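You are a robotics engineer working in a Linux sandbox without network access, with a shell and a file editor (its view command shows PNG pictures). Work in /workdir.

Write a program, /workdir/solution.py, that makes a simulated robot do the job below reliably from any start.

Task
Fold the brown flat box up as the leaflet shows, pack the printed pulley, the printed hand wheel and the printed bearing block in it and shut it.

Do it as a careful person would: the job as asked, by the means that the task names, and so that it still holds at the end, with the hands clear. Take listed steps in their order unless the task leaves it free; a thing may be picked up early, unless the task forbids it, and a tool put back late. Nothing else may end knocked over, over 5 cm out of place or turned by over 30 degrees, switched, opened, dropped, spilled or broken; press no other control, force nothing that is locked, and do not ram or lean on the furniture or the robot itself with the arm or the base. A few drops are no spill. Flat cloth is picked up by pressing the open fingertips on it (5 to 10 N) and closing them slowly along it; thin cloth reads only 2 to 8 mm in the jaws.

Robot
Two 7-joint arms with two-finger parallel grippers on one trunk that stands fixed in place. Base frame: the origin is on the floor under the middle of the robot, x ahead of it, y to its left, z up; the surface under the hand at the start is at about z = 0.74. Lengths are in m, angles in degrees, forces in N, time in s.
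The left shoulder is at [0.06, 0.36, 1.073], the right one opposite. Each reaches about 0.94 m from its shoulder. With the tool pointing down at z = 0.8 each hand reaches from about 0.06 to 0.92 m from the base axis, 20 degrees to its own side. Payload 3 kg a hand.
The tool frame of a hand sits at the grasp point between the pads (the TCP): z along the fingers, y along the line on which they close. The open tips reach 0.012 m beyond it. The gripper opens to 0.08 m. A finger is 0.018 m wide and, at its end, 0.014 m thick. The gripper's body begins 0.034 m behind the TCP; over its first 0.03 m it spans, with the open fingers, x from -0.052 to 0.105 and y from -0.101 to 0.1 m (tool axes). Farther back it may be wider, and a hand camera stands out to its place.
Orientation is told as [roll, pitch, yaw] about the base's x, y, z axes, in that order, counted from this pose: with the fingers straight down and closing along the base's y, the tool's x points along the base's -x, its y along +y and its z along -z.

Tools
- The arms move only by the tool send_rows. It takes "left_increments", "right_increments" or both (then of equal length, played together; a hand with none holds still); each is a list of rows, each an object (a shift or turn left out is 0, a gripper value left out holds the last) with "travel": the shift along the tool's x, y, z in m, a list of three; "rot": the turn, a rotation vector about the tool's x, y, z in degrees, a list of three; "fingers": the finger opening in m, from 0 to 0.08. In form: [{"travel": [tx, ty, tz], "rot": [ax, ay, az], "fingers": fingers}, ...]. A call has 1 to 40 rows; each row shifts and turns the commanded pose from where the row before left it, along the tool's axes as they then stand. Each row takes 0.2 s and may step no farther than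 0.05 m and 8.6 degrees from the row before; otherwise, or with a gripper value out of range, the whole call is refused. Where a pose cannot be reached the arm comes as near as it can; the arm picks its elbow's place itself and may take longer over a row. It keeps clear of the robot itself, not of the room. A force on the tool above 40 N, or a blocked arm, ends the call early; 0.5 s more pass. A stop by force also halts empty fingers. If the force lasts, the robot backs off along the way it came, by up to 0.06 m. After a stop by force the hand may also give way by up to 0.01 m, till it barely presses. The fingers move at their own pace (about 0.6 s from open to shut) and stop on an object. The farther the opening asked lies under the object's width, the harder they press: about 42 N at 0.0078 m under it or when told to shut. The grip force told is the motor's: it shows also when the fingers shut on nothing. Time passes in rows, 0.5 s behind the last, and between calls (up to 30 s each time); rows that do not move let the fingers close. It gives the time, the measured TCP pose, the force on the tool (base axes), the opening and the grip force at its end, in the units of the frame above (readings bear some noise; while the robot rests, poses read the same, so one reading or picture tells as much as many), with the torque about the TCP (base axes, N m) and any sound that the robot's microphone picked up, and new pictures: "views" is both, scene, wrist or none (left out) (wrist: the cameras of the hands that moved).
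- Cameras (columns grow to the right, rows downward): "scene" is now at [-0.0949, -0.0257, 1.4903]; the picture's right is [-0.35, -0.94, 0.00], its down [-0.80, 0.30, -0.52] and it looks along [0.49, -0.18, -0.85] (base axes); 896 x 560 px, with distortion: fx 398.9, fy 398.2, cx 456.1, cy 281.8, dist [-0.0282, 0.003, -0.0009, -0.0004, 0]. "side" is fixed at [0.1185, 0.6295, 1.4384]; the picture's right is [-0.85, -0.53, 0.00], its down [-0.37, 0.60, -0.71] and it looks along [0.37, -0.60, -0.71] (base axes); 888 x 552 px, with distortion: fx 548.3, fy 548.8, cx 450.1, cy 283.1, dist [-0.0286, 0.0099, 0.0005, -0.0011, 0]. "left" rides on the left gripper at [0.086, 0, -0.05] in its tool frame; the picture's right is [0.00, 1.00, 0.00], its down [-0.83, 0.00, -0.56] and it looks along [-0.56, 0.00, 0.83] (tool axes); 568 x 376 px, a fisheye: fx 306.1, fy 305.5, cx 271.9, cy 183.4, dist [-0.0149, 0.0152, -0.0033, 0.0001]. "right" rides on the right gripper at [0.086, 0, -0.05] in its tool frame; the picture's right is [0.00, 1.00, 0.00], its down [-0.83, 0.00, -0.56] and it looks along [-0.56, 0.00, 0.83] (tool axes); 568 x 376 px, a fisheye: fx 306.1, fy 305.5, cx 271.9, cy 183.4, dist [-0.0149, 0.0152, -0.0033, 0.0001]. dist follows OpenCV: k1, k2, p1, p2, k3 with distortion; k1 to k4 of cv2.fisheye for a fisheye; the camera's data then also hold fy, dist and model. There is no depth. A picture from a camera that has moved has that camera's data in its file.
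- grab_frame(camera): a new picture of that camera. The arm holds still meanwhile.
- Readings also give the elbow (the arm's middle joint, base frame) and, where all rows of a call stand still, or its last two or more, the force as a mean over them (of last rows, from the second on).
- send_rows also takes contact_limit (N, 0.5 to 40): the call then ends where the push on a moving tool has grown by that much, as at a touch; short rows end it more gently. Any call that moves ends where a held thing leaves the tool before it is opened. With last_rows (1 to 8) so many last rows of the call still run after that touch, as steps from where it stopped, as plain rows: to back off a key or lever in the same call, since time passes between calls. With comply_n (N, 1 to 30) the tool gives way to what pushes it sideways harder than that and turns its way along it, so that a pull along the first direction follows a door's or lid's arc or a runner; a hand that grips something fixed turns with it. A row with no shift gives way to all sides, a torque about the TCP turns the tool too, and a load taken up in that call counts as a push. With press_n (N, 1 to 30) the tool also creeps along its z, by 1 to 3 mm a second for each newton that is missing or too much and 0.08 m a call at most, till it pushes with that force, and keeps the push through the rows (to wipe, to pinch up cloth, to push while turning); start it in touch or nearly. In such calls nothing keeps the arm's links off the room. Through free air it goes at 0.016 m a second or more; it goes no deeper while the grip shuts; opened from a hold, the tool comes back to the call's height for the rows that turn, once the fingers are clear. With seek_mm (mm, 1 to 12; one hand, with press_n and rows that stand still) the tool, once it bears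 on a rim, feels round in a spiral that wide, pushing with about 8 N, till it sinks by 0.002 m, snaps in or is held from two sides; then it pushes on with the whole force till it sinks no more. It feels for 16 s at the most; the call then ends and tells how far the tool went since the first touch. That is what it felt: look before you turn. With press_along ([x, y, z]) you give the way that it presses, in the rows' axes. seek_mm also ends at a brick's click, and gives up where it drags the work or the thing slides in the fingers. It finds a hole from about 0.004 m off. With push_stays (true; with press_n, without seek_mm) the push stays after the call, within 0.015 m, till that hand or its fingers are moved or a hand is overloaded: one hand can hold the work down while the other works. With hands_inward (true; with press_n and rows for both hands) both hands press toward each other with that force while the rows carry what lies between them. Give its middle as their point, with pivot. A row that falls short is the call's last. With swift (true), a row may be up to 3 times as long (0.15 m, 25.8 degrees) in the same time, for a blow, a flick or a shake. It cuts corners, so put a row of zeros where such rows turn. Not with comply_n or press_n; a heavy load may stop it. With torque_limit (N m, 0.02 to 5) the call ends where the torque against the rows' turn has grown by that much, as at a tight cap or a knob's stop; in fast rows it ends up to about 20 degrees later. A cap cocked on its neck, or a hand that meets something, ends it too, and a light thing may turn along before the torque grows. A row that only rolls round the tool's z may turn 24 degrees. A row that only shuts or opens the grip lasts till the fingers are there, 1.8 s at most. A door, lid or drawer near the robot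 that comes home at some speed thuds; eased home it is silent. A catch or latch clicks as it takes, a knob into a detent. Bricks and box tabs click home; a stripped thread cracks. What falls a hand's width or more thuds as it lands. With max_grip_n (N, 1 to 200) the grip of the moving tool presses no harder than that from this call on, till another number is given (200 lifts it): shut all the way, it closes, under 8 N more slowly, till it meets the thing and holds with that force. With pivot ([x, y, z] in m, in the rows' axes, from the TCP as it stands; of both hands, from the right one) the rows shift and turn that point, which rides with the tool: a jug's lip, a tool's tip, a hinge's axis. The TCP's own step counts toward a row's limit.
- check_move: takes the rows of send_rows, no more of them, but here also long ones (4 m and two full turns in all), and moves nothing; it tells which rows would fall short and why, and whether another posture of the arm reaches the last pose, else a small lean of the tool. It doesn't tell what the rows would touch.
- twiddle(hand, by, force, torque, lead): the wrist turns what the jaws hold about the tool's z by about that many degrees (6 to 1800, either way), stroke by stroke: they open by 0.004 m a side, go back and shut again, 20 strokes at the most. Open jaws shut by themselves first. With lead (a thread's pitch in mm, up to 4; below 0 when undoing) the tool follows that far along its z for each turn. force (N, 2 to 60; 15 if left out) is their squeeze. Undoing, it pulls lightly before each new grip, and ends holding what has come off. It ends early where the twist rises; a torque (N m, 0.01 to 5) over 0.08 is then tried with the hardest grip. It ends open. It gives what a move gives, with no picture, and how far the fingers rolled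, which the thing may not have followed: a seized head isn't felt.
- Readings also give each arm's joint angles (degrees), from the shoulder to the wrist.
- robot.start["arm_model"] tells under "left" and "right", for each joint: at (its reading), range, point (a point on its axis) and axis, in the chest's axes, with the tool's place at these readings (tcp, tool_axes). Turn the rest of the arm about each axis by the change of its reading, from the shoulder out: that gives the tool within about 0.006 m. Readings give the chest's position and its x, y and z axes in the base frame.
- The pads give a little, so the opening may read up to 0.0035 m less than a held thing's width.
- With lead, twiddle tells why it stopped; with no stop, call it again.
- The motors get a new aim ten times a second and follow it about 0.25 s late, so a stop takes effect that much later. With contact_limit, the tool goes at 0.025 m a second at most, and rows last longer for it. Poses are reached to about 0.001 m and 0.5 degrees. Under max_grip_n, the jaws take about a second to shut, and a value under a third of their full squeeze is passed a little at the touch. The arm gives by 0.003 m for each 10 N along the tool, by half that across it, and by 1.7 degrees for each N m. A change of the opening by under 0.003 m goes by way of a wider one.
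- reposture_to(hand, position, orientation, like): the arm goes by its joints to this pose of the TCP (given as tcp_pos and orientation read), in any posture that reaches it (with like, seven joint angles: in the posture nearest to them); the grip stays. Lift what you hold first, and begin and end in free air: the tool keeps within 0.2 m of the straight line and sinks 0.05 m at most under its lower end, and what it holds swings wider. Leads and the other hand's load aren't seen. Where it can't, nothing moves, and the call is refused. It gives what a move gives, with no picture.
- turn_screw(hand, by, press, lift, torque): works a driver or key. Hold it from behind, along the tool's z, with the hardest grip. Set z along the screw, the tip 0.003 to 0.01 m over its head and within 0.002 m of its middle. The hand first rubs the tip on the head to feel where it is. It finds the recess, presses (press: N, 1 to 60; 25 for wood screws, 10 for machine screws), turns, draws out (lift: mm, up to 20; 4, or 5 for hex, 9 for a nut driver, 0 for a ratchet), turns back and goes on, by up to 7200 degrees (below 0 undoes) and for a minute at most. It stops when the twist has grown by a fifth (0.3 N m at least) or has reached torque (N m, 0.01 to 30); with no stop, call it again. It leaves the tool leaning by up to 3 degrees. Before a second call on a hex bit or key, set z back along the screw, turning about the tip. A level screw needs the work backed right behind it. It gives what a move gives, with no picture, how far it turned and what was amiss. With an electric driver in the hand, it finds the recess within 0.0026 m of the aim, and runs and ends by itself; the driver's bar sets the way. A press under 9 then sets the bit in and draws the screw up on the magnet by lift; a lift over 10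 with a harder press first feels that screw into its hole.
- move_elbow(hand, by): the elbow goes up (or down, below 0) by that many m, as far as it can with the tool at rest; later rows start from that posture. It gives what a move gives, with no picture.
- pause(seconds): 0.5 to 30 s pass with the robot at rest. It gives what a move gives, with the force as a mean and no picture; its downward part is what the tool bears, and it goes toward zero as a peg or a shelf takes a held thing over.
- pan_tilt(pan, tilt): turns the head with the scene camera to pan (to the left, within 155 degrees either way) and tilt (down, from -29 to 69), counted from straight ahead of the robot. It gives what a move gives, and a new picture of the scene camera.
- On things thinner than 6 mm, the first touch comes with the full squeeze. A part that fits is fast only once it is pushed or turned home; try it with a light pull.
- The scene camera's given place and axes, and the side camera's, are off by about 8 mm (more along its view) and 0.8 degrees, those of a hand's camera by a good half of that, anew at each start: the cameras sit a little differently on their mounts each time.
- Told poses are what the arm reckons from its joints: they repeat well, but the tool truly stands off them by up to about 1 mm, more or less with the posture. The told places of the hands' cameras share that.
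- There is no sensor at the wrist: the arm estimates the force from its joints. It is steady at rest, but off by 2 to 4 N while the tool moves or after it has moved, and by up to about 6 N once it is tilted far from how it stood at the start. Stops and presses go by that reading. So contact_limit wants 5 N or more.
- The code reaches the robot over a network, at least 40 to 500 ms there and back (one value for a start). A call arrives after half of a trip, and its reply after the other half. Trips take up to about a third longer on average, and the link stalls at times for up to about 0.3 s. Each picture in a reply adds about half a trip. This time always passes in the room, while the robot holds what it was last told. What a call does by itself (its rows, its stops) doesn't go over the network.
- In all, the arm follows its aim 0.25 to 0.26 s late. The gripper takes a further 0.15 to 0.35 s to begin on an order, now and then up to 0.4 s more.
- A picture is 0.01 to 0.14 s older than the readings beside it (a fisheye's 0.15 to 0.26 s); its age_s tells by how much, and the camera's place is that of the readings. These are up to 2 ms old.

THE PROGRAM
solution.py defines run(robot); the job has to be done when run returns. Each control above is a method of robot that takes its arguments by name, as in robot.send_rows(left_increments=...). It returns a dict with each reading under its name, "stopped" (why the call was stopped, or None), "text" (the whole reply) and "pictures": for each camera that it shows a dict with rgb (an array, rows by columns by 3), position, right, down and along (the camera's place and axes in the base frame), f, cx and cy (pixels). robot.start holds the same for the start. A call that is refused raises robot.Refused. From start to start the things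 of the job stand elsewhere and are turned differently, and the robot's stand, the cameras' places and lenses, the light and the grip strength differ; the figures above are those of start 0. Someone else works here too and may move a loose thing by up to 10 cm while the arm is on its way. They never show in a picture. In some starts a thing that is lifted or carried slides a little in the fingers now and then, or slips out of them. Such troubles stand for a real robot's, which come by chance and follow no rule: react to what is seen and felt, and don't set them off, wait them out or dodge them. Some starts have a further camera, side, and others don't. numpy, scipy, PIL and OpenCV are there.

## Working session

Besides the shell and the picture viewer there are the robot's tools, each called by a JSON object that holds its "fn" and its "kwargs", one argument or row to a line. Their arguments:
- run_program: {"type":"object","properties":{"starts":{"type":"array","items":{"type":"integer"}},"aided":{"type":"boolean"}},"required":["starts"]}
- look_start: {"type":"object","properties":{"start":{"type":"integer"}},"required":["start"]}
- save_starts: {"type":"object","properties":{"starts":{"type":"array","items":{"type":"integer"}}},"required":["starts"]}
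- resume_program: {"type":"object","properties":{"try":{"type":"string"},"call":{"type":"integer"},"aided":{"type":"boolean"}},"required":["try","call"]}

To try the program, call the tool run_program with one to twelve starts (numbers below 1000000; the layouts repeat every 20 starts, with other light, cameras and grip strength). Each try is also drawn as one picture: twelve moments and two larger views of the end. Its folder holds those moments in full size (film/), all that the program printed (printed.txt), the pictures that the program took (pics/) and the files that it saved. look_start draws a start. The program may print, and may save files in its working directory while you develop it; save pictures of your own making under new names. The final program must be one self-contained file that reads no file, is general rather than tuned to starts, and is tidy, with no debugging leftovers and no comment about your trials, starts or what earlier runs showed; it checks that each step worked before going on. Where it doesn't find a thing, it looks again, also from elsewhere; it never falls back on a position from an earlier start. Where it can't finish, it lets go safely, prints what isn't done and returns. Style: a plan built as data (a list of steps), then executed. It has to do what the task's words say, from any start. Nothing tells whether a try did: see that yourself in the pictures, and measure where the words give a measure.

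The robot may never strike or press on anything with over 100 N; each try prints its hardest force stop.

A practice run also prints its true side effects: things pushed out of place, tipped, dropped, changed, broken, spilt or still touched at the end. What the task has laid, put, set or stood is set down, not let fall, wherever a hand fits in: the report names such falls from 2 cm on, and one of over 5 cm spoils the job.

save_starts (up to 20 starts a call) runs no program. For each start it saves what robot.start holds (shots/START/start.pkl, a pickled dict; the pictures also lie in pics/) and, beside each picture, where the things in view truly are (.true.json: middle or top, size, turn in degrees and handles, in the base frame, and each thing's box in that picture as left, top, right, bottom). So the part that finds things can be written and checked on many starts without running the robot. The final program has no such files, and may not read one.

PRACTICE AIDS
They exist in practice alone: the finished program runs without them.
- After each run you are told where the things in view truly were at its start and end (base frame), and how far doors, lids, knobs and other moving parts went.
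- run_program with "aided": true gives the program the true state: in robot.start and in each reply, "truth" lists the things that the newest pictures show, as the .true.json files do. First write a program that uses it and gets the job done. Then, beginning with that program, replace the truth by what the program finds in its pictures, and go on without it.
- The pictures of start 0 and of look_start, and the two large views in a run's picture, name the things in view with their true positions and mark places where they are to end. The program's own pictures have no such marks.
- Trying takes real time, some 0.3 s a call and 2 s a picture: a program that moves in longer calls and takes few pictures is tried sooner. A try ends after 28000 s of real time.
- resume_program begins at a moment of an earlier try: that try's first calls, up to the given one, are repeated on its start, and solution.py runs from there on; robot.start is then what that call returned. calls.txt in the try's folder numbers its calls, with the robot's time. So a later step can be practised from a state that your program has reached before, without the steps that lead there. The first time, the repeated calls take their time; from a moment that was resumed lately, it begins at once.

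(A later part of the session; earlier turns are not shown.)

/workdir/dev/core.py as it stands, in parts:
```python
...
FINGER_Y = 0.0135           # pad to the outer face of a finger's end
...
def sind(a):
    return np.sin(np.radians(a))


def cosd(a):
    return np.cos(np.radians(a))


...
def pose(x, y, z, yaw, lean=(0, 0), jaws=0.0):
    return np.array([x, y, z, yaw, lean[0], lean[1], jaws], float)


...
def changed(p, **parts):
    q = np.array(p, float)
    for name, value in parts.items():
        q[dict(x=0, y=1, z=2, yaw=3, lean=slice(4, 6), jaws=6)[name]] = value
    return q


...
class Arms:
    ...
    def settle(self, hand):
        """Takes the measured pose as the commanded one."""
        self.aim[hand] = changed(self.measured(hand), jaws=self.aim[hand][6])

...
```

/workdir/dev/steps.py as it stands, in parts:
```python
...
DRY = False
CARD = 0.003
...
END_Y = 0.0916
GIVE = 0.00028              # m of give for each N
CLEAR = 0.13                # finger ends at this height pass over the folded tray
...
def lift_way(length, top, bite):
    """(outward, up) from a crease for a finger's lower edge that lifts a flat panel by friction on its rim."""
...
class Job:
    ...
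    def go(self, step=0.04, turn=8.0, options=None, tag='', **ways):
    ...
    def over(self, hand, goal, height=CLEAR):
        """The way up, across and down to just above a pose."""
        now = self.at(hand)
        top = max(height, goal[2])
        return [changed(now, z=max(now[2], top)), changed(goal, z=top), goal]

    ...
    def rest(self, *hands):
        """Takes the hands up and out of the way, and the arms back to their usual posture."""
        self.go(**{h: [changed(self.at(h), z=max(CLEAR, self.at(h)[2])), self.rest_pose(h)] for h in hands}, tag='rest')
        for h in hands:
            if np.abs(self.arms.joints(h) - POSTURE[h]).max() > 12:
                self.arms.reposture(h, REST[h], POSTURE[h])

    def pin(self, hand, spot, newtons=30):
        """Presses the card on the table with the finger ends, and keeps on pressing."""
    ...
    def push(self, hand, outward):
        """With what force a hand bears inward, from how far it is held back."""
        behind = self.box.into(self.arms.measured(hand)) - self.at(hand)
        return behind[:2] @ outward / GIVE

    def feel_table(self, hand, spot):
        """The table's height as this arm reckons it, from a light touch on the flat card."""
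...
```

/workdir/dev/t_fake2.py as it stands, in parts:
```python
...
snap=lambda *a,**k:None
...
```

```bash
cd /workdir; cat dev/core.py dev/dbg.py
```

```text
import numpy as np
import cv2
from scipy.spatial.transform import Rotation

HANDS = ('left', 'right')
TOOL_DOWN = np.diag([-1.0, 1.0, -1.0])
TIP_AHEAD = 0.012           # finger ends beyond the TCP
FINGER_Y = 0.0135           # pad to the outer face of a finger's end
FINGER_X = 0.009            # half a finger's width
TABLE_Z = 0.74


class Trouble(Exception):
    """A step did not come out as it should."""


def sind(a):
    return np.sin(np.radians(a))


def cosd(a):
    return np.cos(np.radians(a))


def turn2(a):
    return np.array([[cosd(a), -sind(a)], [sind(a), cosd(a)]])


def wrap(a):
    return (a + 180.0) % 360.0 - 180.0


# ---------------------------------------------------------------- poses
# A pose is [x, y, z, yaw, lean_x, lean_y, jaws]: the middle of the finger ends, the turn about the
# vertical, the way the wrist leans (degrees) and the opening.

def pose(x, y, z, yaw, lean=(0, 0), jaws=0.0):
    return np.array([x, y, z, yaw, lean[0], lean[1], jaws], float)


def axes_of(p):
    lean = Rotation.from_rotvec(np.radians([-p[5], p[4], 0.0]))
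    return (lean * Rotation.from_euler('z', p[3], degrees=True)).as_matrix() @ TOOL_DOWN


def corner_drop(p):
    """How far the lowest corner of the fingers lies under their middle."""
    R = axes_of(p)
    return FINGER_X * abs(R[2, 0]) + (FINGER_Y + p[6] / 2) * abs(R[2, 1])


def raised(p, dz):
    return p + np.array([0, 0, dz, 0, 0, 0, 0])


def changed(p, **parts):
    q = np.array(p, float)
    for name, value in parts.items():
        q[dict(x=0, y=1, z=2, yaw=3, lean=slice(4, 6), jaws=6)[name]] = value
    return q


class Frame:
    """A place and a turn on the table."""

    def __init__(self, x, y, yaw):
        self.xy, self.yaw = np.array([x, y], float), float(yaw)

    def point(self, xy):
        return self.xy + np.asarray(xy, float) @ turn2(self.yaw).T

    def local(self, xy):
        return (np.asarray(xy, float) - self.xy) @ turn2(self.yaw)

    def out(self, p):
        return np.r_[self.point(p[:2]), p[2] + TABLE_Z, p[3] + self.yaw, turn2(self.yaw) @ p[4:6], p[6]]

    def into(self, p):
        return np.r_[self.local(p[:2]), p[2] - TABLE_Z, p[3] - self.yaw, p[4:6] @ turn2(self.yaw), p[6]]


class Arms:
    """Moves both hands along lists of poses and keeps track of what they were told."""

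    def __init__(self, robot):
        self.robot, self.last = robot, robot.start
        self.aim = {hand: pose(0, 0, 0, 0, jaws=self.last[hand + '_gripper_width']) for hand in HANDS}
        for hand in HANDS:
            self.aim[hand][3] = {'left': -75, 'right': 90}[hand]
            self.settle(hand)

    def measured(self, hand):
        Q = Rotation.from_euler('xyz', self.last[hand + '_orientation'], degrees=True).as_matrix()
        up = Q[:, 2]
        slant = np.hypot(up[0], up[1])
        lean = up[:2] / max(slant, 1e-9) * np.degrees(np.arctan2(slant, up[2]))
        Z = Rotation.from_rotvec(np.radians([lean[1], -lean[0], 0.0])).as_matrix() @ Q
        yaw = self.aim[hand][3] + wrap(np.degrees(np.arctan2(Z[1, 0], Z[0, 0])) - self.aim[hand][3])
        return np.r_[np.array(self.last[hand + '_tcp_pos']) - TIP_AHEAD * up, yaw, lean, self.width(hand)]

    def width(self, hand):
        return self.last[hand + '_gripper_width']

    def force(self, hand):
        return np.array(self.last[hand + '_ft_force'])

    def settle(self, hand):
        """Takes the measured pose as the commanded one."""
        self.aim[hand] = changed(self.measured(hand), jaws=self.aim[hand][6])

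    def rows(self, hand, poses, step, turn):
        rows, now = [], self.aim[hand]
        for goal in poses:
            count = 1
            while True:
                way = [now + (goal - now) * k / count for k in range(count + 1)]
                axes = [axes_of(p) for p in way]
                tcps = [p[:3] - TIP_AHEAD * R[:, 2] for p, R in zip(way, axes)]
                shifts = [R.T @ (b - a) for R, a, b in zip(axes, tcps, tcps[1:])]
                turns = [Rotation.from_matrix(A.T @ B).as_rotvec(degrees=True) for A, B in zip(axes, axes[1:])]
                over = max(np.linalg.norm(shifts, axis=1).max() / step, np.linalg.norm(turns, axis=1).max() / turn,
                           abs(goal[3] - now[3]) / count / turn)
                if over <= 1.001:
                    break
                count = max(count + 1, int(count * over))
            for shift, rot, p in zip(shifts, turns, way[1:]):
                rows.append({'travel': shift.tolist(), 'rot': rot.tolist(), 'fingers': float(np.clip(p[6], 0, 0.08))})
            now = goal
        self.aim[hand] = np.array(now, float)
        return rows

    def move(self, ways, step=0.04, turn=8.0, **options):
        """Plays {hand: [poses]}; tells why it stopped, or None."""
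        rows = {hand: self.rows(hand, poses, step, turn) for hand, poses in ways.items()}
        count = max(map(len, rows.values()))
        for first in range(0, count, 40):
            part = {hand + '_increments': (r + [{}] * (count - len(r)))[first:first + 40] for hand, r in rows.items()}
            self.last = self.robot.send_rows(**part, **options)
            if self.last['stopped']:
                for hand in rows if 'contact_limit' in options and '40 N' not in self.last['stopped'] else HANDS:
                    self.settle(hand)
                break
        return self.last['stopped']

    def reposture(self, hand, goal, like):
        """Goes to a pose by the joints, in the posture nearest to the given one."""
        R = axes_of(goal)
        angles = Rotation.from_matrix(R @ TOOL_DOWN).as_euler('xyz', degrees=True)
        self.last = self.robot.reposture_to(hand=hand, position=(goal[:3] - TIP_AHEAD * R[:, 2]).tolist(),
                                            orientation=angles.tolist(), like=list(like))
        self.aim[hand] = changed(goal, jaws=self.aim[hand][6])
        self.settle(hand)

    def joints(self, hand):
        return np.array(self.last[hand + '_joint angles'])

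    def pause(self, seconds):
        self.last = self.robot.pause(seconds=seconds)

# ---- development add-on
import pickle, json
LOG=open('log.txt','a'); JL=open('joints.jsonl','a')
def log(*a): print(*a,file=LOG,flush=True)
def f4(v): return '['+' '.join('%.1f'%(x*1000) for x in v)+']'
def f1(v): return '['+' '.join('%.0f'%x for x in v)+']'
SHORT={'right side':'Rs','left side':'Ls','right back ear':'Rbe','left back ear':'Lbe','right front ear':'Rfe','left front ear':'Lfe','front wall':'fw','wall top':'top','inner wall':'in','back wall':'bw','lid':'lid','lid flap':'flap','right lid wing':'Rw','left lid wing':'Lw'}
class Truth:
    def __init__(s): s.ang={}; s.things={}; s.shown={}; s.n=0; s.calls=0
    def take(s,r):
        for t in r.get('truth',[]):
            n=t['name']; s.things[n]=t
            if n.startswith('brown flat box ') and 'now' in t: s.ang[SHORT[n[15:]]]=t['now']
    def frame(s):
        b=s.things['brown flat box']; c=np.array(b['centre'][:2]); yaw=b['yaw']
        return Frame(c[0],c[1],yaw)
    def news(s,fr):
        A=dict(s.ang)
        if 'brown flat box' in s.things:
            b=s.things['brown flat box']; A['box']='%s y%.0f t%s'%(f1(np.r_[fr.local(b['centre'][:2]),b['centre'][2]-.741]*1000),b['yaw']-fr.yaw,b['tilt'])
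        out=[]
        for k,v in sorted(A.items()):
            o=s.shown.get(k,0.0)
            if (v!=o) if k=='box' else abs(v-o)>0.7: out.append('%s=%s'%(k,v if k=='box' else '%.0f'%v)); s.shown[k]=v
        return ' '.join(out)
T=Truth()
class Spy:
    """wraps the robot: counts calls, keeps truth"""
    def __init__(s,r): s._r=r; s.start=r.start; s.Refused=r.Refused; T.take(r.start)
    def __getattr__(s,k):
        f=getattr(s._r,k)
        def g(**kw):
            r=f(**kw); T.calls+=1; T.take(r)
            print(json.dumps({k:v for k,v in r.items() if k.startswith(('left_','right_','clock'))}|{'call':T.calls,'ang':T.ang,'box':T.things.get('brown flat box')}),file=JL,flush=True)
            return r
        return g
def report(arms,fr,hands,tag=''):
    known=('clock','left_','right_','chest','head','left joints','right joints','stops so far','the force on the tool changed by as much')
    extra=[l[:150] for l in arms.last['text'].split('\n') if l and not l.startswith(known)]
    s=''
    for h in hands:
        m=fr.into(arms.measured(h)); e=m-fr.into(arms.aim[h]); F=arms.force(h); F=np.r_[F[:2]@turn2(fr.yaw),F[2]]
        s+=' %s%s e%s F%s'%(h[0].upper(),f4(m[:3]),f4(e[:3]),f1(F))+(' w%.1f'%(m[6]*1000) if m[6]>0.001 else '')+(' rot%s'%f1(e[3:6]) if abs(e[3:6]).max()>1.5 else '')
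    log('c%d t%.0f'%(T.calls,arms.last['clock']),tag+s,'STOP' if arms.last['stopped'] else '',*extra,'|',T.news(fr))
def snap(robot,*cams,tag=''):
    for cam in cams:
        try: r=robot.grab_frame(camera=cam)
        except robot.Refused: continue
        pic=r['pictures'][cam]
        if pic is None: continue
        cv2.imwrite('v%02d_%s_%s.png'%(T.n,cam,tag),pic['rgb'][...,::-1]); pickle.dump((pic,r.get('truth')),open('v%02d_%s_%s.pkl'%(T.n,cam,tag),'wb')); T.n+=1
```

```bash
cd /workdir; cat dev/steps.py dev/e4.py dev/build.sh dev/show.sh
```

```text
# ---------------------------------------------------------------- the box (its own frame)
DRY = False
CARD = 0.003
SIDE_X, SIDE_L, SIDE_Y = 0.0866, 0.0514, 0.0883
EAR_L = 0.058
END_Y = 0.0916
GIVE = 0.00028              # m of give for each N
CLEAR = 0.13                # finger ends at this height pass over the folded tray
REST = {'left': pose(0.55, 0.5, 0.96, -90), 'right': pose(0.55, -0.3, 0.96, 90)}
POSTURE = {'left': [-16, 1, 0, 133, 0, 46, -106], 'right': [7, -1, 0, 136, 0, 45, -83]}
AWAY = {'left': 1, 'right': -1}
OTHER = {'left': 'right', 'right': 'left'}


def lift_way(length, top, bite):
    """(outward, up) from a crease for a finger's lower edge that lifts a flat panel by friction on its rim."""
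    way = []
    for a in np.linspace(0, top, 7)[1:]:
        r = length - np.interp(a, [0, 20, 50], [bite, bite + 0.0005, 0.002])
        way.append((r * cosd(a) + CARD / 2 * sind(a), r * sind(a) - CARD / 2 * cosd(a)))
    return way


def sweep_way(length, start, top, reach):
    """The same for a finger that pushes a panel which stands at an angle further over."""
    way = []
    for a in np.linspace(start, top, int((top - start) / 10) + 2):
        if a < 90:
            way.append((length * cosd(a) + CARD / 2 * sind(a) - 0.0015, np.clip(length * sind(a) - 0.007, 0.003, reach)))
        else:
            way.append((reach * cosd(a) + CARD / 2 * sind(a), CARD / 2 + reach * sind(a) - CARD / 2 * cosd(a)))
    return way


class Job:
    def __init__(self, robot):
        self.robot, self.arms = robot, Arms(robot)
        self.box = None

    # ---- moves in the box's frame
    def at(self, hand):
        return self.box.into(self.arms.aim[hand])

    def go(self, step=0.04, turn=8.0, options=None, tag='', **ways):
        ways = {hand: [self.box.out(p) for p in poses] for hand, poses in ways.items()}
        stopped = self.arms.move(ways, step, turn, **(options or {}))
        if tag or stopped:
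            report(self.arms, self.box, ways, tag)
        if 'out of reach' in self.arms.last['text'] or (stopped and ('contact_limit' not in (options or {}) or '40 N' in stopped)):
            raise Trouble('a move was cut short')
        return stopped

    def over(self, hand, goal, height=CLEAR):
        """The way up, across and down to just above a pose."""
        now = self.at(hand)
        top = max(height, goal[2])
        return [changed(now, z=max(now[2], top)), changed(goal, z=top), goal]

    def easy_yaw(self, hand, yaw):
        """Of a yaw and its opposite, the one nearer to the middle of the wrist's range, as the arm stands."""
        middle = self.at(hand)[3] - AWAY[hand] * (self.arms.joints(hand)[6] + 45)
        return middle + (yaw - middle + 90) % 180 - 90

    def rest_pose(self, hand):
        return self.box.into(REST[hand])

    def rest(self, *hands):
        """Takes the hands up and out of the way, and the arms back to their usual posture."""
        self.go(**{h: [changed(self.at(h), z=max(CLEAR, self.at(h)[2])), self.rest_pose(h)] for h in hands}, tag='rest')
        for h in hands:
            if np.abs(self.arms.joints(h) - POSTURE[h]).max() > 12:
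                self.arms.reposture(h, REST[h], POSTURE[h])

    def pin(self, hand, spot, newtons=30):
        """Presses the card on the table with the finger ends, and keeps on pressing."""
        self.arms.settle(hand)
        self.go(**{hand: [changed(spot, z=CARD + corner_drop(spot) + 0.002)]}, step=0.02)
        z = CARD + 0.5 * corner_drop(spot) - GIVE * newtons * 0.8
        for _ in range(3):
            self.go(**{hand: [changed(spot, z=z)]}, step=0.004, tag='pin')
            lack = GIVE * newtons - (self.arms.measured(hand)[2] - self.arms.aim[hand][2])
            if abs(lack) < 0.0005:
                return
            z -= lack
        if not DRY: raise Trouble('the card could not be held down')

    def unpin(self, hand):
        return changed(self.at(hand), z=0.03)

    def push(self, hand, outward):
        """With what force a hand bears inward, from how far it is held back."""
        behind = self.box.into(self.arms.measured(hand)) - self.at(hand)
        return behind[:2] @ outward / GIVE

    def feel_table(self, hand, spot):
        """The table's height as this arm reckons it, from a light touch on the flat card."""
        self.go(**{hand: [changed(spot, z=CARD + 0.003)]}, step=0.015)
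        self.arms.settle(hand)
        for depth in (0.0015, 0.003, 0.0045):
            self.go(**{hand: [changed(spot, z=CARD - depth)]}, step=0.0015, tag='feel')
            top = self.box.into(self.arms.measured(hand))[2]
            if top - (CARD - depth) > 0.0012 or DRY:
                return top - CARD
        raise Trouble('no card under the fingers')

    def lift_panel(self, hand, crease, outward, length, top, yaw, force=12):
        """Lifts a flat panel with the outer face of the shut fingers."""
        crease, outward = np.array(crease), np.array(outward, float)

        def finger(u, z):
            return pose(*(crease + outward * (u + FINGER_Y)), z, yaw)

        floor = self.feel_table(hand, finger(length - 0.022, 0)) + 0.0007
        if DRY: floor = 0.0007
        self.go(**{hand: [finger(length - 0.022, 0.008)]})
        for attempt in range(4):
            self.go(**{hand: [finger(length + 0.004, 0.008), finger(length + 0.004, floor + 0.0015)]}, step=0.015)
            self.arms.settle(hand)
            self.go(**{hand: [finger(length + 0.004, floor)]}, step=0.001, tag='low')
            shift = 0.001
            for _ in range(4):
                self.go(**{hand: [finger(length + shift - GIVE * force, floor)]}, step=0.0012, tag='bite')
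                lack = force - self.push(hand, outward)
                if abs(lack) < 2:
                    break
                shift -= GIVE * lack
            self.go(**{hand: [finger(u + shift, z + floor) for u, z in lift_way(length, top, GIVE * force)]}, step=0.003, tag='lift')
            held = self.push(hand, outward) > 3
            self.go(**{hand: [finger(length + 0.008, 0.03)]}, step=0.015, tag='off')
            if held or DRY:
                return
        raise Trouble('a panel could not be lifted')

    def sweep_panel(self, hand, crease, outward, length, start, top, reach, yaw, lean=(0, 0), hold=6):
        """Pushes a lifted panel over and holds it there until the crease has set."""
        crease, outward = np.array(crease), np.array(outward, float)

        def finger(u, z):
            p = pose(*(crease + outward * (u + FINGER_Y)), z, yaw, np.array(lean) * np.interp(u, [0.01, 0.035], [1, 0]))
            return raised(p, corner_drop(p))

        way = sweep_way(length, start, top, reach)
        self.go(**{hand: [finger(length + 0.008, 0.05), finger(length + 0.006, way[0][1])]}, step=0.02)
        self.arms.settle(hand)
        self.go(**{hand: [finger(u, z) for u, z in way]}, step=0.008, tag='sweep')
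        snap(self.robot, 'side', tag='fold')
        self.arms.pause(hold)
        back = [finger(u, z) for u, z in way[::-1] if u < 0.015]
        self.go(**{hand: back + [finger(0.025, 0.06), finger(0.025, CLEAR)]}, step=0.015, tag='back')

    def fold_side(self, sx, hand):
        holder, s = OTHER[hand], AWAY[hand]
        hold = pose(-sx * 0.025, -s * 0.045, 0.03, 0, (-sx * 12, -s * 18))
        start = pose(sx * (SIDE_X + SIDE_L + 0.02), s * 0.018, 0.06, -s * 90)
        self.go(**{holder: self.over(holder, hold), hand: self.over(hand, changed(start, y=s * 0.04, z=0.1))}, tag='over')
        self.pin(holder, hold)
        self.go(**{hand: [start]})
        self.lift_panel(hand, (sx * SIDE_X, s * 0.018), (sx, 0), SIDE_L, 36, -s * 90)
        self.sweep_panel(hand, (sx * SIDE_X, s * 0.066), (sx, 0), SIDE_L, 10, 150, 0.041, -s * 90, (0, s * 11))
        self.rest(holder, hand)

    def shift_box(self, goal, hand, angle):
        """Takes the box by its near side and slides it to a new place."""
        r = 0.027
        grip = pose(-SIDE_X - r * cosd(angle), 0.04, CARD / 2 + r * sind(angle), -AWAY[hand] * 90, (angle - 90, 0), 0.035)
        above = grip + np.array([-0.06 * cosd(angle), 0, 0.06, 0, 0, 0, 0])
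        self.go(**{hand: self.over(hand, above)}, tag='over')
        self.arms.settle(hand)
        self.go(**{hand: [grip]}, step=0.02, tag='down')
        self.go(**{hand: [changed(grip, jaws=0)]}, tag='grip')
        self.box = goal
        self.go(**{hand: [changed(grip, jaws=0)]}, step=0.012, turn=3, tag='slide')
        self.go(**{hand: [grip]}, tag='open')
        self.go(**{hand: [above, changed(above, z=CLEAR)]}, tag='up')

    def fold_ear(self, hand, sx, side_angle=81, top=152):
        """Takes an ear in the jaws and turns it about its crease."""
        s, r, h = AWAY[hand], 0.045, 0.030
        up = np.array([sx * cosd(side_angle), 0, sind(side_angle)])
        out = np.array([sx * sind(side_angle), 0, -cosd(side_angle)])
        root = np.array([sx * SIDE_X, s * SIDE_Y, CARD / 2]) + h * up
        sense = sx * s
        self.go(**{hand: self.over(hand, pose(root[0], root[1], 0.1, self.easy_yaw(hand, -s * 90) if 0 else self.at(hand)[3], jaws=0.03), 0.1)})
        first = self.easy_yaw(hand, 90 + sense * top / 2) - sense * top / 2

        def grip(a, jaws, lift=0.0):
            p = root + r * (np.array([0, s * cosd(a), 0]) - out * sind(a)) + lift * up
            return pose(*p, first + sense * a, (sx * (90 - side_angle), 0), jaws)

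        self.go(**{hand: self.over(hand, grip(0, 0.03, 0.05), 0.09)})
        self.arms.settle(hand)
        snap(self.robot, hand)
        self.go(**{hand: [grip(0, 0.03)]}, step=0.02)
        self.go(**{hand: [grip(0, 0.001)]}, tag='grip')
        for a0, a1 in ((0, 16), (16, 48), (48, 96), (96, 136), (136, top)):
            self.go(**{hand: [grip(a, 0.001) for a in np.linspace(a0, a1, int(np.ceil((a1 - a0) / 8)) + 1)[1:]]}, turn=8.2, tag='ear%d' % a1)
            log('   torque', np.round(self.arms.last[hand + '_ft_torque'], 2))
        self.arms.pause(5)
        self.go(**{hand: [grip(a, 0.001) for a in np.linspace(top, 92, 9)[1:]]}, tag='back')
        self.go(**{hand: [grip(92, 0.025)]}, tag='open')
        self.go(**{hand: [grip(92, 0.025, 0.055)]}, step=0.02, tag='up')

    def fold_ears(self, hand):
        holder, s = OTHER[hand], AWAY[hand]
        hold = pose(0, 0.21 if s < 0 else -0.17, 0.03, s * 90, jaws=0.07)
        self.go(**{holder: self.over(holder, hold)})
        self.pin(holder, hold, 24)
        for sx in (-1, 1):
            self.fold_ear(hand, sx)
        self.rest(holder, hand)

    def peek(self, hand, x=0.0, y=0.0, z=0.2, yaw=None):
        yaw = -AWAY[hand] * 90 if yaw is None else yaw
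        p = pose(x, y, z, yaw, jaws=0.08)
        p[:2] -= axes_of(p)[:2, 0] * -0.07
        self.go(**{hand: self.over(hand, p)})
        snap(self.robot, hand, tag='peek')
        report(self.arms, self.box, [hand], 'peek')

    def fold_front(self):
        hold = pose(-0.035, 0.045, 0.03, -90, (12, 7))
        chain, top_y, top_z = 0.107, -END_Y, 0.0525
        self.go(left=self.over('left', hold), right=self.over('right', pose(0, -0.19, 0.06, 0)), tag='over')
        self.pin('left', hold, 26)
        self.lift_panel('right', (0, -END_Y), (0, -1), chain, 32, 0, force=7)

        def inner(y, z, jaws, lean=0):
            """The inner finger with its pad's lower edge at y, z."""
            return pose(0, y - jaws / 2 * cosd(lean), z - jaws / 2 * sind(lean), 0, (0, -lean), jaws)

        way = [inner(-END_Y - u - FINGER_Y, z, 0, np.interp(u, [0, 0.06], [12, 0])) for u, z in sweep_way(chain, 8, 90, 0.097)]
        self.go(right=[changed(way[0], y=way[0][1] - 0.008)], step=0.02)
        self.arms.settle('right')
        self.go(right=way, step=0.008, tag='raise')
        for group in ((15, 30), (45, 60), (75, 88)):
            self.go(right=[inner(top_y + 0.046 * sind(b) - 0.0015 * cosd(b) - FINGER_Y, top_z + 0.046 * cosd(b) + 0.0015 * sind(b), 0.038, 12) for b in group], step=0.006, tag='roll%d' % group[-1])
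        snap(self.robot, 'side', tag='roll') if 0 else None
        self.go(left=[changed(hold, z=0.04)], step=0.01, tag='unpin')
        self.rest('left')
        for z in (0.045, 0.036, 0.028, 0.022):
            self.go(right=[inner(-0.058, z, 0.038, np.interp(z, [0.028, 0.054], [0, 12]))], step=0.005, tag='down')
        for w in (0.028, 0.02, 0.014, 0.0):
            self.go(right=[pose(0, -0.095 + max(w, 0.012) / 2, 0.022, 0, jaws=w)], step=0.004, tag='pinch')
        self.go(right=[pose(0, -0.089, 0.022, 0, jaws=0.035)], tag='open')
        self.go(right=[pose(0, -0.089, 0.1, 0, jaws=0.035)], step=0.02, tag='up')

def run(robot):
    robot=Spy(robot); j=Job(robot); snap(robot,'scene'); j.box=T.frame()
    j.peek('right',0,-0.06,0.2); j.rest('left','right')
    j.fold_front()
    j.peek('right',0,-0.06,0.15)
    j.rest('right')
    snap(robot,'side','scene')
#!/bin/bash
cd /workdir; cat dev/core.py dev/dbg.py dev/steps.py dev/$1.py > solution.py; python3 -m py_compile solution.py
#!/bin/bash
# show.sh [run] : log + montage of v*.png of the newest (or given) run
R=${1:-$(ls -d runs/* | sort | tail -1)}
cut -c1-230 $R/log.txt; tail -5 $R/printed.txt | cut -c1-300
```

```bash
cd /workdir; dev/show.sh; ls runs/020_start2; cat dev/fake.py dev/t_fake2.py dev/kin.py dev/clr.py dev/cam.py dev/montage.py
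```

```text
c3 t238 peek R[-0.8 -130.2 199.8] e[-0.8 -0.2 -0.2] F[-1 -0 0] w80.0  | Lbe=88 Lfe=88 Ls=81 Rbe=88 Rfe=88 Rs=80 box=[0 0 1] y0 t0
c4 t242 rest L[104.0 363.2 220.0] e[0.3 -0.4 0.0] F[-0 -1 0] R[75.1 -434.3 219.9] e[-0.8 1.6 -0.1] F[-0 -0 1]  | 
c6 t248 over L[-34.1 44.7 30.3] e[0.9 -0.3 0.3] F[0 -1 1] R[-1.2 -189.5 59.9] e[-1.2 0.5 -0.1] F[0 -3 -0]  | 
c8 t250 pin L[-34.9 45.3 4.4] e[0.1 0.3 5.3] F[-3 -0 17]  | box=[0 0 0] y0 t0
c9 t251 pin L[-34.9 45.2 4.3] e[0.1 0.2 7.2] F[-5 0 23]  | 
c11 t254 feel R[0.3 -190.2 3.4] e[0.3 -0.1 1.9] F[-3 -0 5]  | 
c14 t257 low R[0.1 -215.4 0.9] e[0.1 0.7 -0.2] F[1 -3 2]  | 
c15 t258 bite R[-0.4 -211.8 0.5] e[-0.4 -0.6 -0.6] F[1 -6 1]  | 
c16 t259 bite R[-0.4 -211.6 0.5] e[-0.4 -1.8 -0.6] F[1 -7 2]  | 
c17 t264 lift R[0.0 -195.2 55.3] e[0.0 -0.9 -0.0] F[0 -4 -1]  | box=[1 -0 0] y0 t0 fw=21 in=10 top=11
c18 t266 off R[-0.8 -219.3 29.5] e[-0.8 0.8 -0.5] F[-1 -1 1]  | fw=3 in=-0 top=-1
c20 t272 raise R[0.4 -106.5 98.5] e[0.4 0.1 0.0] F[-1 0 0]  | 
c21 t274 roll30 R[0.5 -101.8 89.0] e[0.5 0.2 -0.2] F[-0 -0 1] w38.0  | 
c22 t276 roll60 R[0.7 -84.6 72.8] e[0.7 0.0 -0.1] F[1 -1 -0] w38.0  | 
c23 t277 roll88 R[0.3 -76.6 51.8] e[0.3 1.1 0.1] F[0 -2 0] w38.0  | 
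c24 t279 unpin L[-36.0 45.6 37.7] e[-1.0 0.6 -2.3] F[0 4 -4]  | box=[0 0 0] y0 t0
c25 t280 rest L[-36.3 48.8 74.7] e[0.0 0.0 0.0] F[-1 8 2] STOP stopped in row 3 (right hand): the force on the tool passed its limit at 40 N (the readings are from after the stop) (hand on the other arm); the comm | 
    self.go(**{h: [changed(self.at(h), z=max(CLEAR, self.at(h)[2])), self.rest_pose(h)] for h in hands}, tag='rest')
    ~~~~~~~^^^^^^^^^^^^^^^^^^^^^^^^^^^^^^^^^^^^^^^^^^^^^^^^^^^^^^^^^^^^^^^^^^^^^^^^^^^^^^^^^^^^^^^^^^^^^^^^^^^^^^^^^
  File "solution.py", line 261, in go
    raise Trouble('a move was cut short')
<run_path>.Trouble: a move was cut short
calls.txt
film
film.png
joints.jsonl
log.txt
pics
printed.txt
solution.py
v00_scene_.pkl
v00_scene_.png
v01_right_peek.pkl
v01_right_peek.png
"""offline dry run: kinematics, arm-arm clearance"""
import sys,pickle,json,numpy as np
sys.path.insert(0,'/workdir/dev')
from kin import *
R0=np.diag([-1.,1,-1])
class Refused(Exception): pass
class Fake:
    Refused=Refused
    def __init__(s,n):
        s.start=pickle.load(open(f'/workdir/shots/{n}/start.pkl','rb')); s.q={};s.p={};s.R={};s.f={}
        T={}
        import glob
        for f in glob.glob(f'/workdir/shots/{n}/pics/*.true.json'):
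            for t in json.load(open(f))['things']: T[t['name']]=t
        s.things=T; s.start['truth']=list(T.values())
        for h in('left','right'):
            s.q[h]=np.array(s.start[h+'_joint angles']); s.p[h]=np.array(s.start[h+'_tcp_pos']); s.R[h]=Rot.from_euler('xyz',s.start[h+'_orientation'],degrees=True).as_matrix()@R0; s.f[h]=0.08
        s.t=0; s.reset(); s.S={h:ARM[h].spheres(s.q[h],0.08) for h in s.q}
    def reset(s): s.minc=(9,0,0); s.mina=9; s.j6=99; s.sw=0; s.short=0; s.lim=99; s.leaf=9
    def reply(s):
        pass
        r={'clock':s.t,'stopped':None,'text':'','pictures':{c:None for c in('scene','side','left','right')}}
        for h in s.q:
            r[h+'_tcp_pos']=s.p[h].tolist(); r[h+'_orientation']=Rot.from_matrix(s.R[h]@R0).as_euler('xyz',degrees=True).tolist(); r[h+'_gripper_width']=s.f[h]; r[h+'_ft_force']=[0,0,0]; r[h+'_grasp_force']=0; r[h+'_ft_torque']=[0,0,0]; r[h+'_joint angles']=s.q[h].tolist()
        return r
    def leaflet_gap(s,S):
        t=s.things.get('box leaflet')
        if not t: return 9
        a=np.radians(t['yaw']); d=S[:,:2]-t['centre'][:2]; u=d@[np.cos(a),np.sin(a)]; v=d@[-np.sin(a),np.cos(a)]; z=S[:,2]-0.74
        # v: toward the back; sloping face from (-.0965,0) to (+.0965,.265)
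        n=np.array([-.265,.193])/np.hypot(.265,.193); face=(v+.0965)*n[0]+z*n[1]
        return (np.max([face,np.abs(u)-.21,z-.265,-.0965-v],0)-S[:,3]).min()
    def send_rows(s,left_increments=None,right_increments=None,**kw):
        rows={h:r for h,r in(('left',left_increments),('right',right_increments)) if r}
        n=len(next(iter(rows.values()))); assert 1<=n<=40
        for k in range(n):
            for h,r in rows.items():
                row=r[k]; tr=np.array(row.get('travel',[0,0,0.])); ro=np.array(row.get('rot',[0,0,0.]))
                assert np.linalg.norm(tr)<=.05 and np.linalg.norm(ro)<=8.6
                s.p[h]=s.p[h]+s.R[h]@tr; s.R[h]=s.R[h]@Rot.from_rotvec(ro,degrees=True).as_matrix(); s.f[h]=row.get('fingers',s.f[h])
                if row:
                    s.q[h],e,er=ARM[h].ik(s.q[h],s.p[h],s.R[h]); s.short=max(s.short,e+er*.003); s.S[h]=ARM[h].spheres(s.q[h],s.f[h])
                    m=np.minimum(s.q[h]-ARM[h].rng[:,0],ARM[h].rng[:,1]-s.q[h]); s.lim=min(s.lim,m.min()); s.j6=min(s.j6,s.q[h][5]); s.leaf=min(s.leaf,s.leaflet_gap(s.S[h]))
            c=clearance(s.S['left'],s.S['right'])
            if c[0]<s.minc[0]: s.minc=(c[0],c[1],c[2],s.S['left'][c[1],2]-.74)
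            NH=len(hand_spheres(0)); L,Rr=s.S['left'],s.S['right']
            s.mina=min(s.mina,clearance(L[:-NH],Rr)[0],clearance(L,Rr[:-NH])[0])
            s.t+=.2
        s.t+=.8
        return s.reply()
    def reposture_to(s,hand,position,orientation,like):
        h=hand; s.p[h]=np.array(position); s.R[h]=Rot.from_euler('xyz',orientation,degrees=True).as_matrix()@R0
        s.q[h]=ARM[h].ik(like,s.p[h],s.R[h],100)[0]; s.S[h]=ARM[h].spheres(s.q[h],s.f[h]); s.t+=3; return s.reply()
    def pause(s,seconds): s.t+=seconds; return s.reply()
    def grab_frame(s,camera): return s.reply()
    def pan_tilt(s,pan,tilt): return s.reply()
    def summary(s):
        o='c%3.0f a%3.0f s%2.0f j%2.0f w%3.0f'%(s.minc[0]*1000,s.mina*1000,s.short*1000,s.lim,s.j6)+(' L%.0f'%(s.leaf*1000) if s.leaf<.03 else ''); s.reset(); return o

def nominal(h,p,sw,axes_of):
    from scipy.optimize import least_squares
    R=axes_of(p); tcp=p[:3]-0.012*R[:,2]; A=ARM[h]; s=1 if h=='left' else -1
    q=np.array([0,20,0,120,0,50,-90.])
    for w in np.linspace(0,sw,4):
        def res(q):
            pc,Rc,P,_=A.fk(q); S=P[1]; W=P[4]; E=P[3]; u=(W-S)/np.linalg.norm(W-S); e=E-S; e-=u*(e@u); e/=np.linalg.norm(e)
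            lat=np.cross([0,0,1],u); lat/=np.linalg.norm(lat)
            return np.r_[pc-tcp,Rot.from_matrix(R@Rc.T).as_rotvec(),0.3*(s*e@lat-np.sin(np.radians(w)))]
        q=least_squares(res,q+.01,x_scale=50,diff_step=1e-4).x
    return q.round(0)
import sys,os; sys.path.insert(0,'/workdir/dev'); os.chdir('/tmp')
from fake import Fake,nominal
src=''.join(open('/workdir/dev/'+f).read() for f in('core.py','dbg.py','steps.py'))
exec(src); DRY=True
snap=lambda *a,**k:None
for sw in eval(sys.argv[1]):
  if sw is not None:
    for h in HANDS: POSTURE[h]=nominal(h,REST[h],sw,axes_of)
    print('swivel',sw,POSTURE)
  for x,y in ((.37,.03),(.4,.12),(.37,.24),(.46,.13),(.5,.05),(.5,.22)):
    f=Fake(2); f.things.pop('box leaflet',None); T=Truth(); r=Spy(f); j=Job(r); j.box=Frame(x,y,0)
    print('%.2f %.2f'%(x,y),end=' ')
    for c in sys.argv[2:]:
        for h in HANDS: j.arms.reposture(h,REST[h],POSTURE[h])
        f.reset(); exec(c); print(f.summary(),end='|')
    print()
import numpy as np, pickle, cv2
from scipy.spatial.transform import Rotation as Rot
S0=pickle.load(open('/workdir/shots/0/start.pkl','rb')); AM=S0['arm_model']; CH=np.array([0,0,1.073])
def rod(a,t):
    K=np.array([[0,-a[2],a[1]],[a[2],0,-a[0]],[-a[1],a[0],0]]); return np.eye(3)+np.sin(t)*K+(1-np.cos(t))*K@K
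class Arm:
    def __init__(s,h):
        m=AM[h]; s.h=h; s.at=np.array(m['at']); s.P=np.array(m['point'])+CH; s.A=np.array(m['axis']); s.A/=np.linalg.norm(s.A,axis=1)[:,None]
        s.tcp=np.array(m['tcp'])+CH; s.R=np.array(m['tool_axes']).T; s.rng=np.array(m['range'])
        u,_,v=np.linalg.svd(s.R); s.R=u@v
    def fk(s,q):
        R=np.eye(3); t=np.zeros(3); P=[];A=[]
        for i in range(7):
            P.append(R@s.P[i]+t); A.append(R@s.A[i])
            Q=rod(s.A[i],np.radians(q[i]-s.at[i])); t=t+R@(s.P[i]-Q@s.P[i]); R=R@Q
        return R@s.tcp+t,R@s.R,np.array(P),np.array(A)
    def ik(s,q,p,R,it=30):
        q=np.array(q,float)
        for _ in range(it):
            pc,Rc,P,A=s.fk(q); e=np.r_[p-pc,Rot.from_matrix(R@Rc.T).as_rotvec()*0.3]
            if np.linalg.norm(e)<2e-4: break
            J=np.r_[np.cross(A,pc-P).T,A.T*0.3]
            n=np.linalg.norm(e); e=e*min(1,0.04/n)
            q=np.clip(q+np.degrees(J.T@np.linalg.solve(J@J.T+1e-4*np.eye(6),e)),s.rng[:,0],s.rng[:,1])
        pc,Rc,P,A=s.fk(q)
        return q,np.linalg.norm(p-pc),np.degrees(np.linalg.norm(Rot.from_matrix(R@Rc.T).as_rotvec()))
    def spheres(s,q,f=0.0):
        p,R,P,A=s.fk(q); W=P[4]; out=[]
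        def cap(a,b,r,n=None):
            n=n or max(2,int(np.linalg.norm(b-a)/(0.6*r))+1)
            for t in np.linspace(0,1,n): out.append(np.r_[a+(b-a)*t,r])
        a5=A[4]*np.sign(A[4]@(W-P[3])); side=A[5]
        cap(P[1],P[2],0.062); cap(P[3]-A[3]*0.06,P[3]+A[3]*0.06,0.065)
        cap(W-a5*0.36,W-a5*0.22,0.06); cap(W-a5*0.22+side*0.02,W-a5*0.12+side*0.08,0.045); cap(W-a5*0.12+side*0.08,W+side*0.08,0.042)
        cap(W-side*0.005,W+side*0.075,0.05); cap(W,p-R[:,2]*0.207,0.045)
        cap(p-R[:,2]*0.135,p-R[:,2]*0.255,0.046)
        H=hand_spheres(f); H=np.c_[H[:,:3]@R.T+p,H[:,3]]
        return np.r_[np.array(out),H]
def hand_spheres(f):
    out=[]
    for y in np.linspace(-0.085,0.085,12):
        for z in (-0.049,-0.065,-0.08):
            for x in (-0.01,0.01): out.append([x*(1 if abs(y)>0.06 else 1.6),y,z,0.015])
    for y in np.linspace(-0.06,0.06,5): out.append([0,y,-0.098,0.027])
    for y in (0.05,0.068): out.append([0,y,-0.127,0.026])
    out.append([0.086,0,-0.05,0.019])
    for t in np.linspace(0,1,6): out.append([0.086-0.056*t,0,-0.056-0.04*t,0.008])
    for sg in (-1,1):
        for z,y,r in ((0.005,0.007,0.008),(-0.006,0.009,0.009),(-0.017,0.015,0.009),(-0.028,0.018,0.009)): out.append([0,sg*(f/2+y),z,r])
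    return np.array(out)
def clearance(a,b):
    d=np.linalg.norm(a[:,None,:3]-b[None,:,:3],axis=2)-a[:,None,3]-b[None,:,3]
    i,j=np.unravel_index(d.argmin(),d.shape); return d[i,j],i,j
ARM={h:Arm(h) for h in('left','right')}
def overlay(pic,qs,fs):
    from cam import project
    im=pic['rgb'][...,::-1].copy()
    for h in qs:
        S=ARM[h].spheres(qs[h],fs[h]); uv=project(pic,S[:,:3]); z=(S[:,:3]-pic['position'])@pic['along']
        for (u,v),r,zz in zip(uv,S[:,3],z):
            if zz>0.15 and abs(u)<2000 and abs(v)<2000: cv2.circle(im,(int(u),int(v)),int(r*pic['f']/zz),(0,0,255) if h=='left' else (0,160,0),1)
    return im
import sys,json,glob; sys.path.insert(0,'/workdir/dev')
from kin import *
R=sys.argv[1] if len(sys.argv)>1 else sorted(glob.glob('/workdir/runs/*'))[-1]
for l in open(R+'/joints.jsonl'):
    j=json.loads(l)
    if 'left_joint angles' not in j: continue
    S={h:ARM[h].spheres(j[h+'_joint angles'],j[h+'_gripper_width']) for h in ARM}
    c,a,b=clearance(S['left'],S['right'])
    if c<0.12: print(j['call'],'%.0f'%(c*1000),a,b,S['left'][a].round(3),S['right'][b].round(3),np.round(j['left_joint angles']),np.round(j['right_joint angles']))
import numpy as np, cv2
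def project(pic,P):
    P=np.asarray(P,float); d=P-np.asarray(pic['position'])
    x=d@np.asarray(pic['right']); y=d@np.asarray(pic['down']); z=d@np.asarray(pic['along'])
    k=pic['dist']
    if pic['model']=='fisheye':
        r=np.hypot(x,y)+1e-12; t=np.arctan2(r,z); t2=t*t
        s=t*(1+t2*(k[0]+t2*(k[1]+t2*(k[2]+t2*k[3]))))/r
        u,v=x*s,y*s
    else:
        z=np.maximum(z,1e-6); a,b=x/z,y/z; r2=a*a+b*b; g=1+r2*(k[0]+r2*(k[1]+r2*k[4]))
        u=a*g+2*k[2]*a*b+k[3]*(r2+2*a*a); v=b*g+k[2]*(r2+2*b*b)+2*k[3]*a*b
    return np.stack([pic['f']*u+pic['cx'],pic['fy']*v+pic['cy']],-1)
def ortho(pic,c,yaw,xr,yr,res,z=0.743):
    # picture: right = -y_b, up = +x_b
    xs=np.arange(xr[1],xr[0],-res); ys=np.arange(yr[1],yr[0],-res)
    X,Y=np.meshgrid(xs,ys,indexing='ij'); a=np.radians(yaw)
    P=np.stack([c[0]+X*np.cos(a)-Y*np.sin(a),c[1]+X*np.sin(a)+Y*np.cos(a),np.full_like(X,z)],-1)
    uv=project(pic,P).astype(np.float32)
    return cv2.remap(pic['rgb'],uv[...,0],uv[...,1],cv2.INTER_CUBIC)
import sys, cv2, numpy as np
def montage(files, out, cols=3, scale=1.0, labels=None):
    ims=[cv2.imread(f) if isinstance(f,str) else f for f in files]
    ims=[cv2.resize(i,None,fx=scale,fy=scale,interpolation=cv2.INTER_AREA if scale<1 else cv2.INTER_CUBIC) for i in ims]
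    h=max(i.shape[0] for i in ims); w=max(i.shape[1] for i in ims)
    rows=(len(ims)+cols-1)//cols
    M=np.zeros((rows*h,cols*w,3),np.uint8)
    for k,i in enumerate(ims):
        r,c=divmod(k,cols)
        M[r*h:r*h+i.shape[0],c*w:c*w+i.shape[1]]=i
        if labels: cv2.putText(M,str(labels[k]),(c*w+5,r*h+20),0,0.6,(0,255,255),2)
    cv2.imwrite(out,M)
if __name__=='__main__':
    montage(sys.argv[4:],sys.argv[1],int(sys.argv[2]),float(sys.argv[3]),[f.split('/')[-1] for f in sys.argv[4:]])
```

View /workdir/start0/pics/000_side.png

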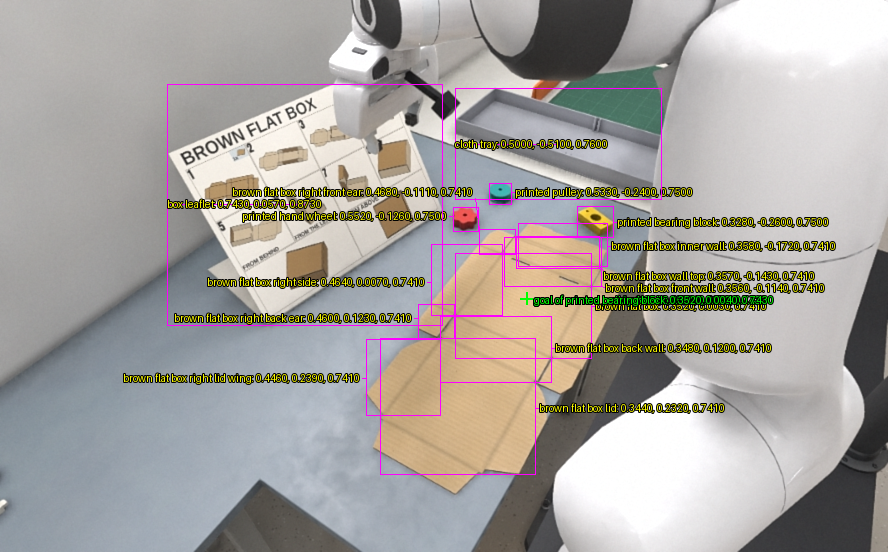

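View /workdir/start0/pics/000_scene.png

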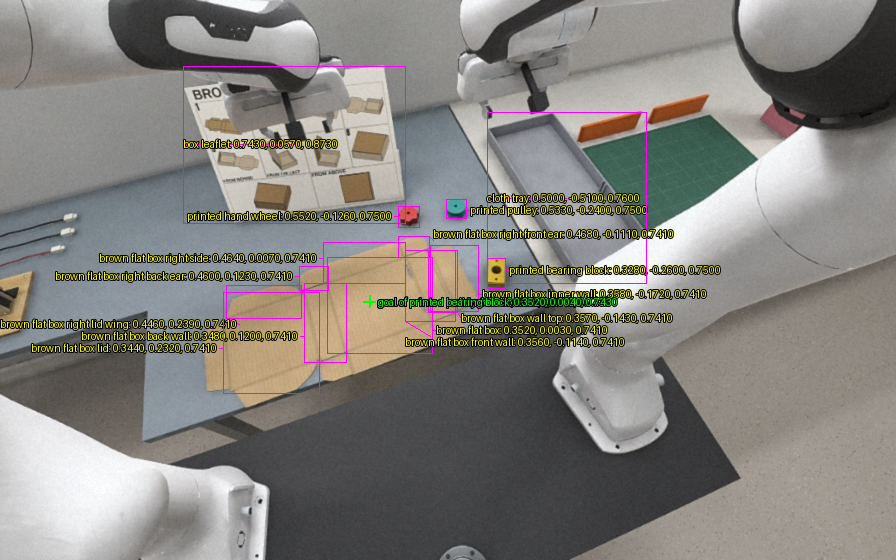

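```bash
cd /workdir; python3 - <<'E'
s=open('dev/steps.py').read()
i=s.index('    def fold_front(self):')
s=s[:i]+'''    def bite(self, hand, finger, length, outward, force):
        """Brings the fingers down beside a flat panel and against its rim; tells where rim and table were found."""
        floor = self.feel_table(hand, finger(length - 0.022, 0)) + 0.0007
        if DRY: floor = 0.0007
        self.go(**{hand: [finger(length - 0.022, 0.008), finger(length + 0.004, 0.008), finger(length + 0.004, floor + 0.0015)]}, step=0.015)
        self.arms.settle(hand)
        self.go(**{hand: [finger(length + 0.004, floor)]}, step=0.001, tag='low')
        shift = 0.001
        for _ in range(4):
            self.go(**{hand: [finger(length + shift - GIVE * force, floor)]}, step=0.0012, tag='bite')
            lack = force - self.push(hand, outward)
            if abs(lack) < 2:
                break
            shift -= GIVE * lack
        return shift, floor

    def fold_front(self):
        hold = pose(-0.035, 0.048, 0.03, -90, (12, 8))
        chain = 0.107
        self.go(left=self.over('left', hold), right=self.over('right', pose(0, -0.19, 0.06, 0)), tag='over')
        self.pin('left', hold, 28)

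        def finger(u, z, lean=0):
            """The shut fingers with their foremost lower edge so far out from the crease and so high."""
            return pose(0, -END_Y - u - FINGER_Y * cosd(lean), z - FINGER_Y * sind(lean), 0, (0, -lean))

        def roller(b):
            """One finger on the inner wall when that is rolled over by b, the other behind the front wall."""
            lean = np.interp(b, [90, 150], [25, 0])
            across = np.array([cosd(lean), sind(lean)])
            crease = np.array([-END_Y + 0.007 * sind(b / 2), 0.0525 + 0.007 * cosd(b / 2)])
            off = CARD / 2 + FINGER_Y / 2 * abs(cosd(b + lean))
            pad = (crease + np.interp(b, [20, 90], [0.04, 0.032]) * np.array([sind(b), cosd(b)])
                   + off * np.array([-cosd(b), sind(b)]) - FINGER_Y / 2 * across)
            jaws = (pad[0] + END_Y + 0.003) / across[0] if b > 60 else np.interp(b, [20, 60], [0.0, 0.03])
            return pose(0, *(pad - jaws / 2 * across), 0, (0, -lean), jaws)

        shift, floor = self.bite('right', finger, chain, np.array([0, -1]), 7)
        self.go(right=[finger(u + shift, z + floor) for u, z in lift_way(chain, 30, GIVE * 7)], step=0.003, tag='lift')
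        for group in ((35, 40, 45, 50), (60, 70), (80, 90, 100)):
            self.go(right=[finger(0.104 * cosd(a), 0.104 * sind(a) - np.interp(a, [30, 50], [0.002, 0.008]), np.interp(a, [50, 100], [0, 25])) for a in group], step=0.006, tag='raise%d' % group[-1])
        for group in ((30, 40, 50), (60, 70), (80, 90)):
            self.go(right=[roller(b) for b in group], step=0.006, tag='roll%d' % group[-1])
        snap(self.robot, 'side', tag='roll')
        self.go(left=[changed(hold, z=0.02), changed(hold, y=0.062, z=0.07), changed(hold, y=0.1, z=CLEAR)], step=0.015, tag='unpin')
        self.rest('left')
        for group in ((100, 110, 120), (130, 140, 150), (160, 165), (170, 175), (180,)):
            self.go(right=[roller(b) for b in group], step=0.004, tag='roll%d' % group[-1])
        self.go(right=[changed(roller(180), jaws=0.004)], tag='pinch')
        snap(self.robot, 'side', tag='pinch')
        self.go(right=[changed(roller(180), jaws=0.035)], tag='open')
        self.go(right=[changed(roller(180), jaws=0.035, z=0.1)], step=0.02, tag='up')
'''
open('dev/steps.py','w').write(s)
E
python3 dev/t_fake2.py "(None,)" "j.fold_front()"; dev/build.sh e4
```

```text
0.37 0.03 c 34 a 34 s 0 j12 w -5|
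0.40 0.12 c 34 a 34 s 0 j13 w -3|
0.37 0.24 c 34 a 34 s 0 j 4 w -0|
0.46 0.13 c 34 a 34 s 0 j23 w  4|
0.50 0.05 c 34 a 34 s 0 j32 w  9|
0.50 0.22 c 34 a 34 s 0 j28 w 12|
```

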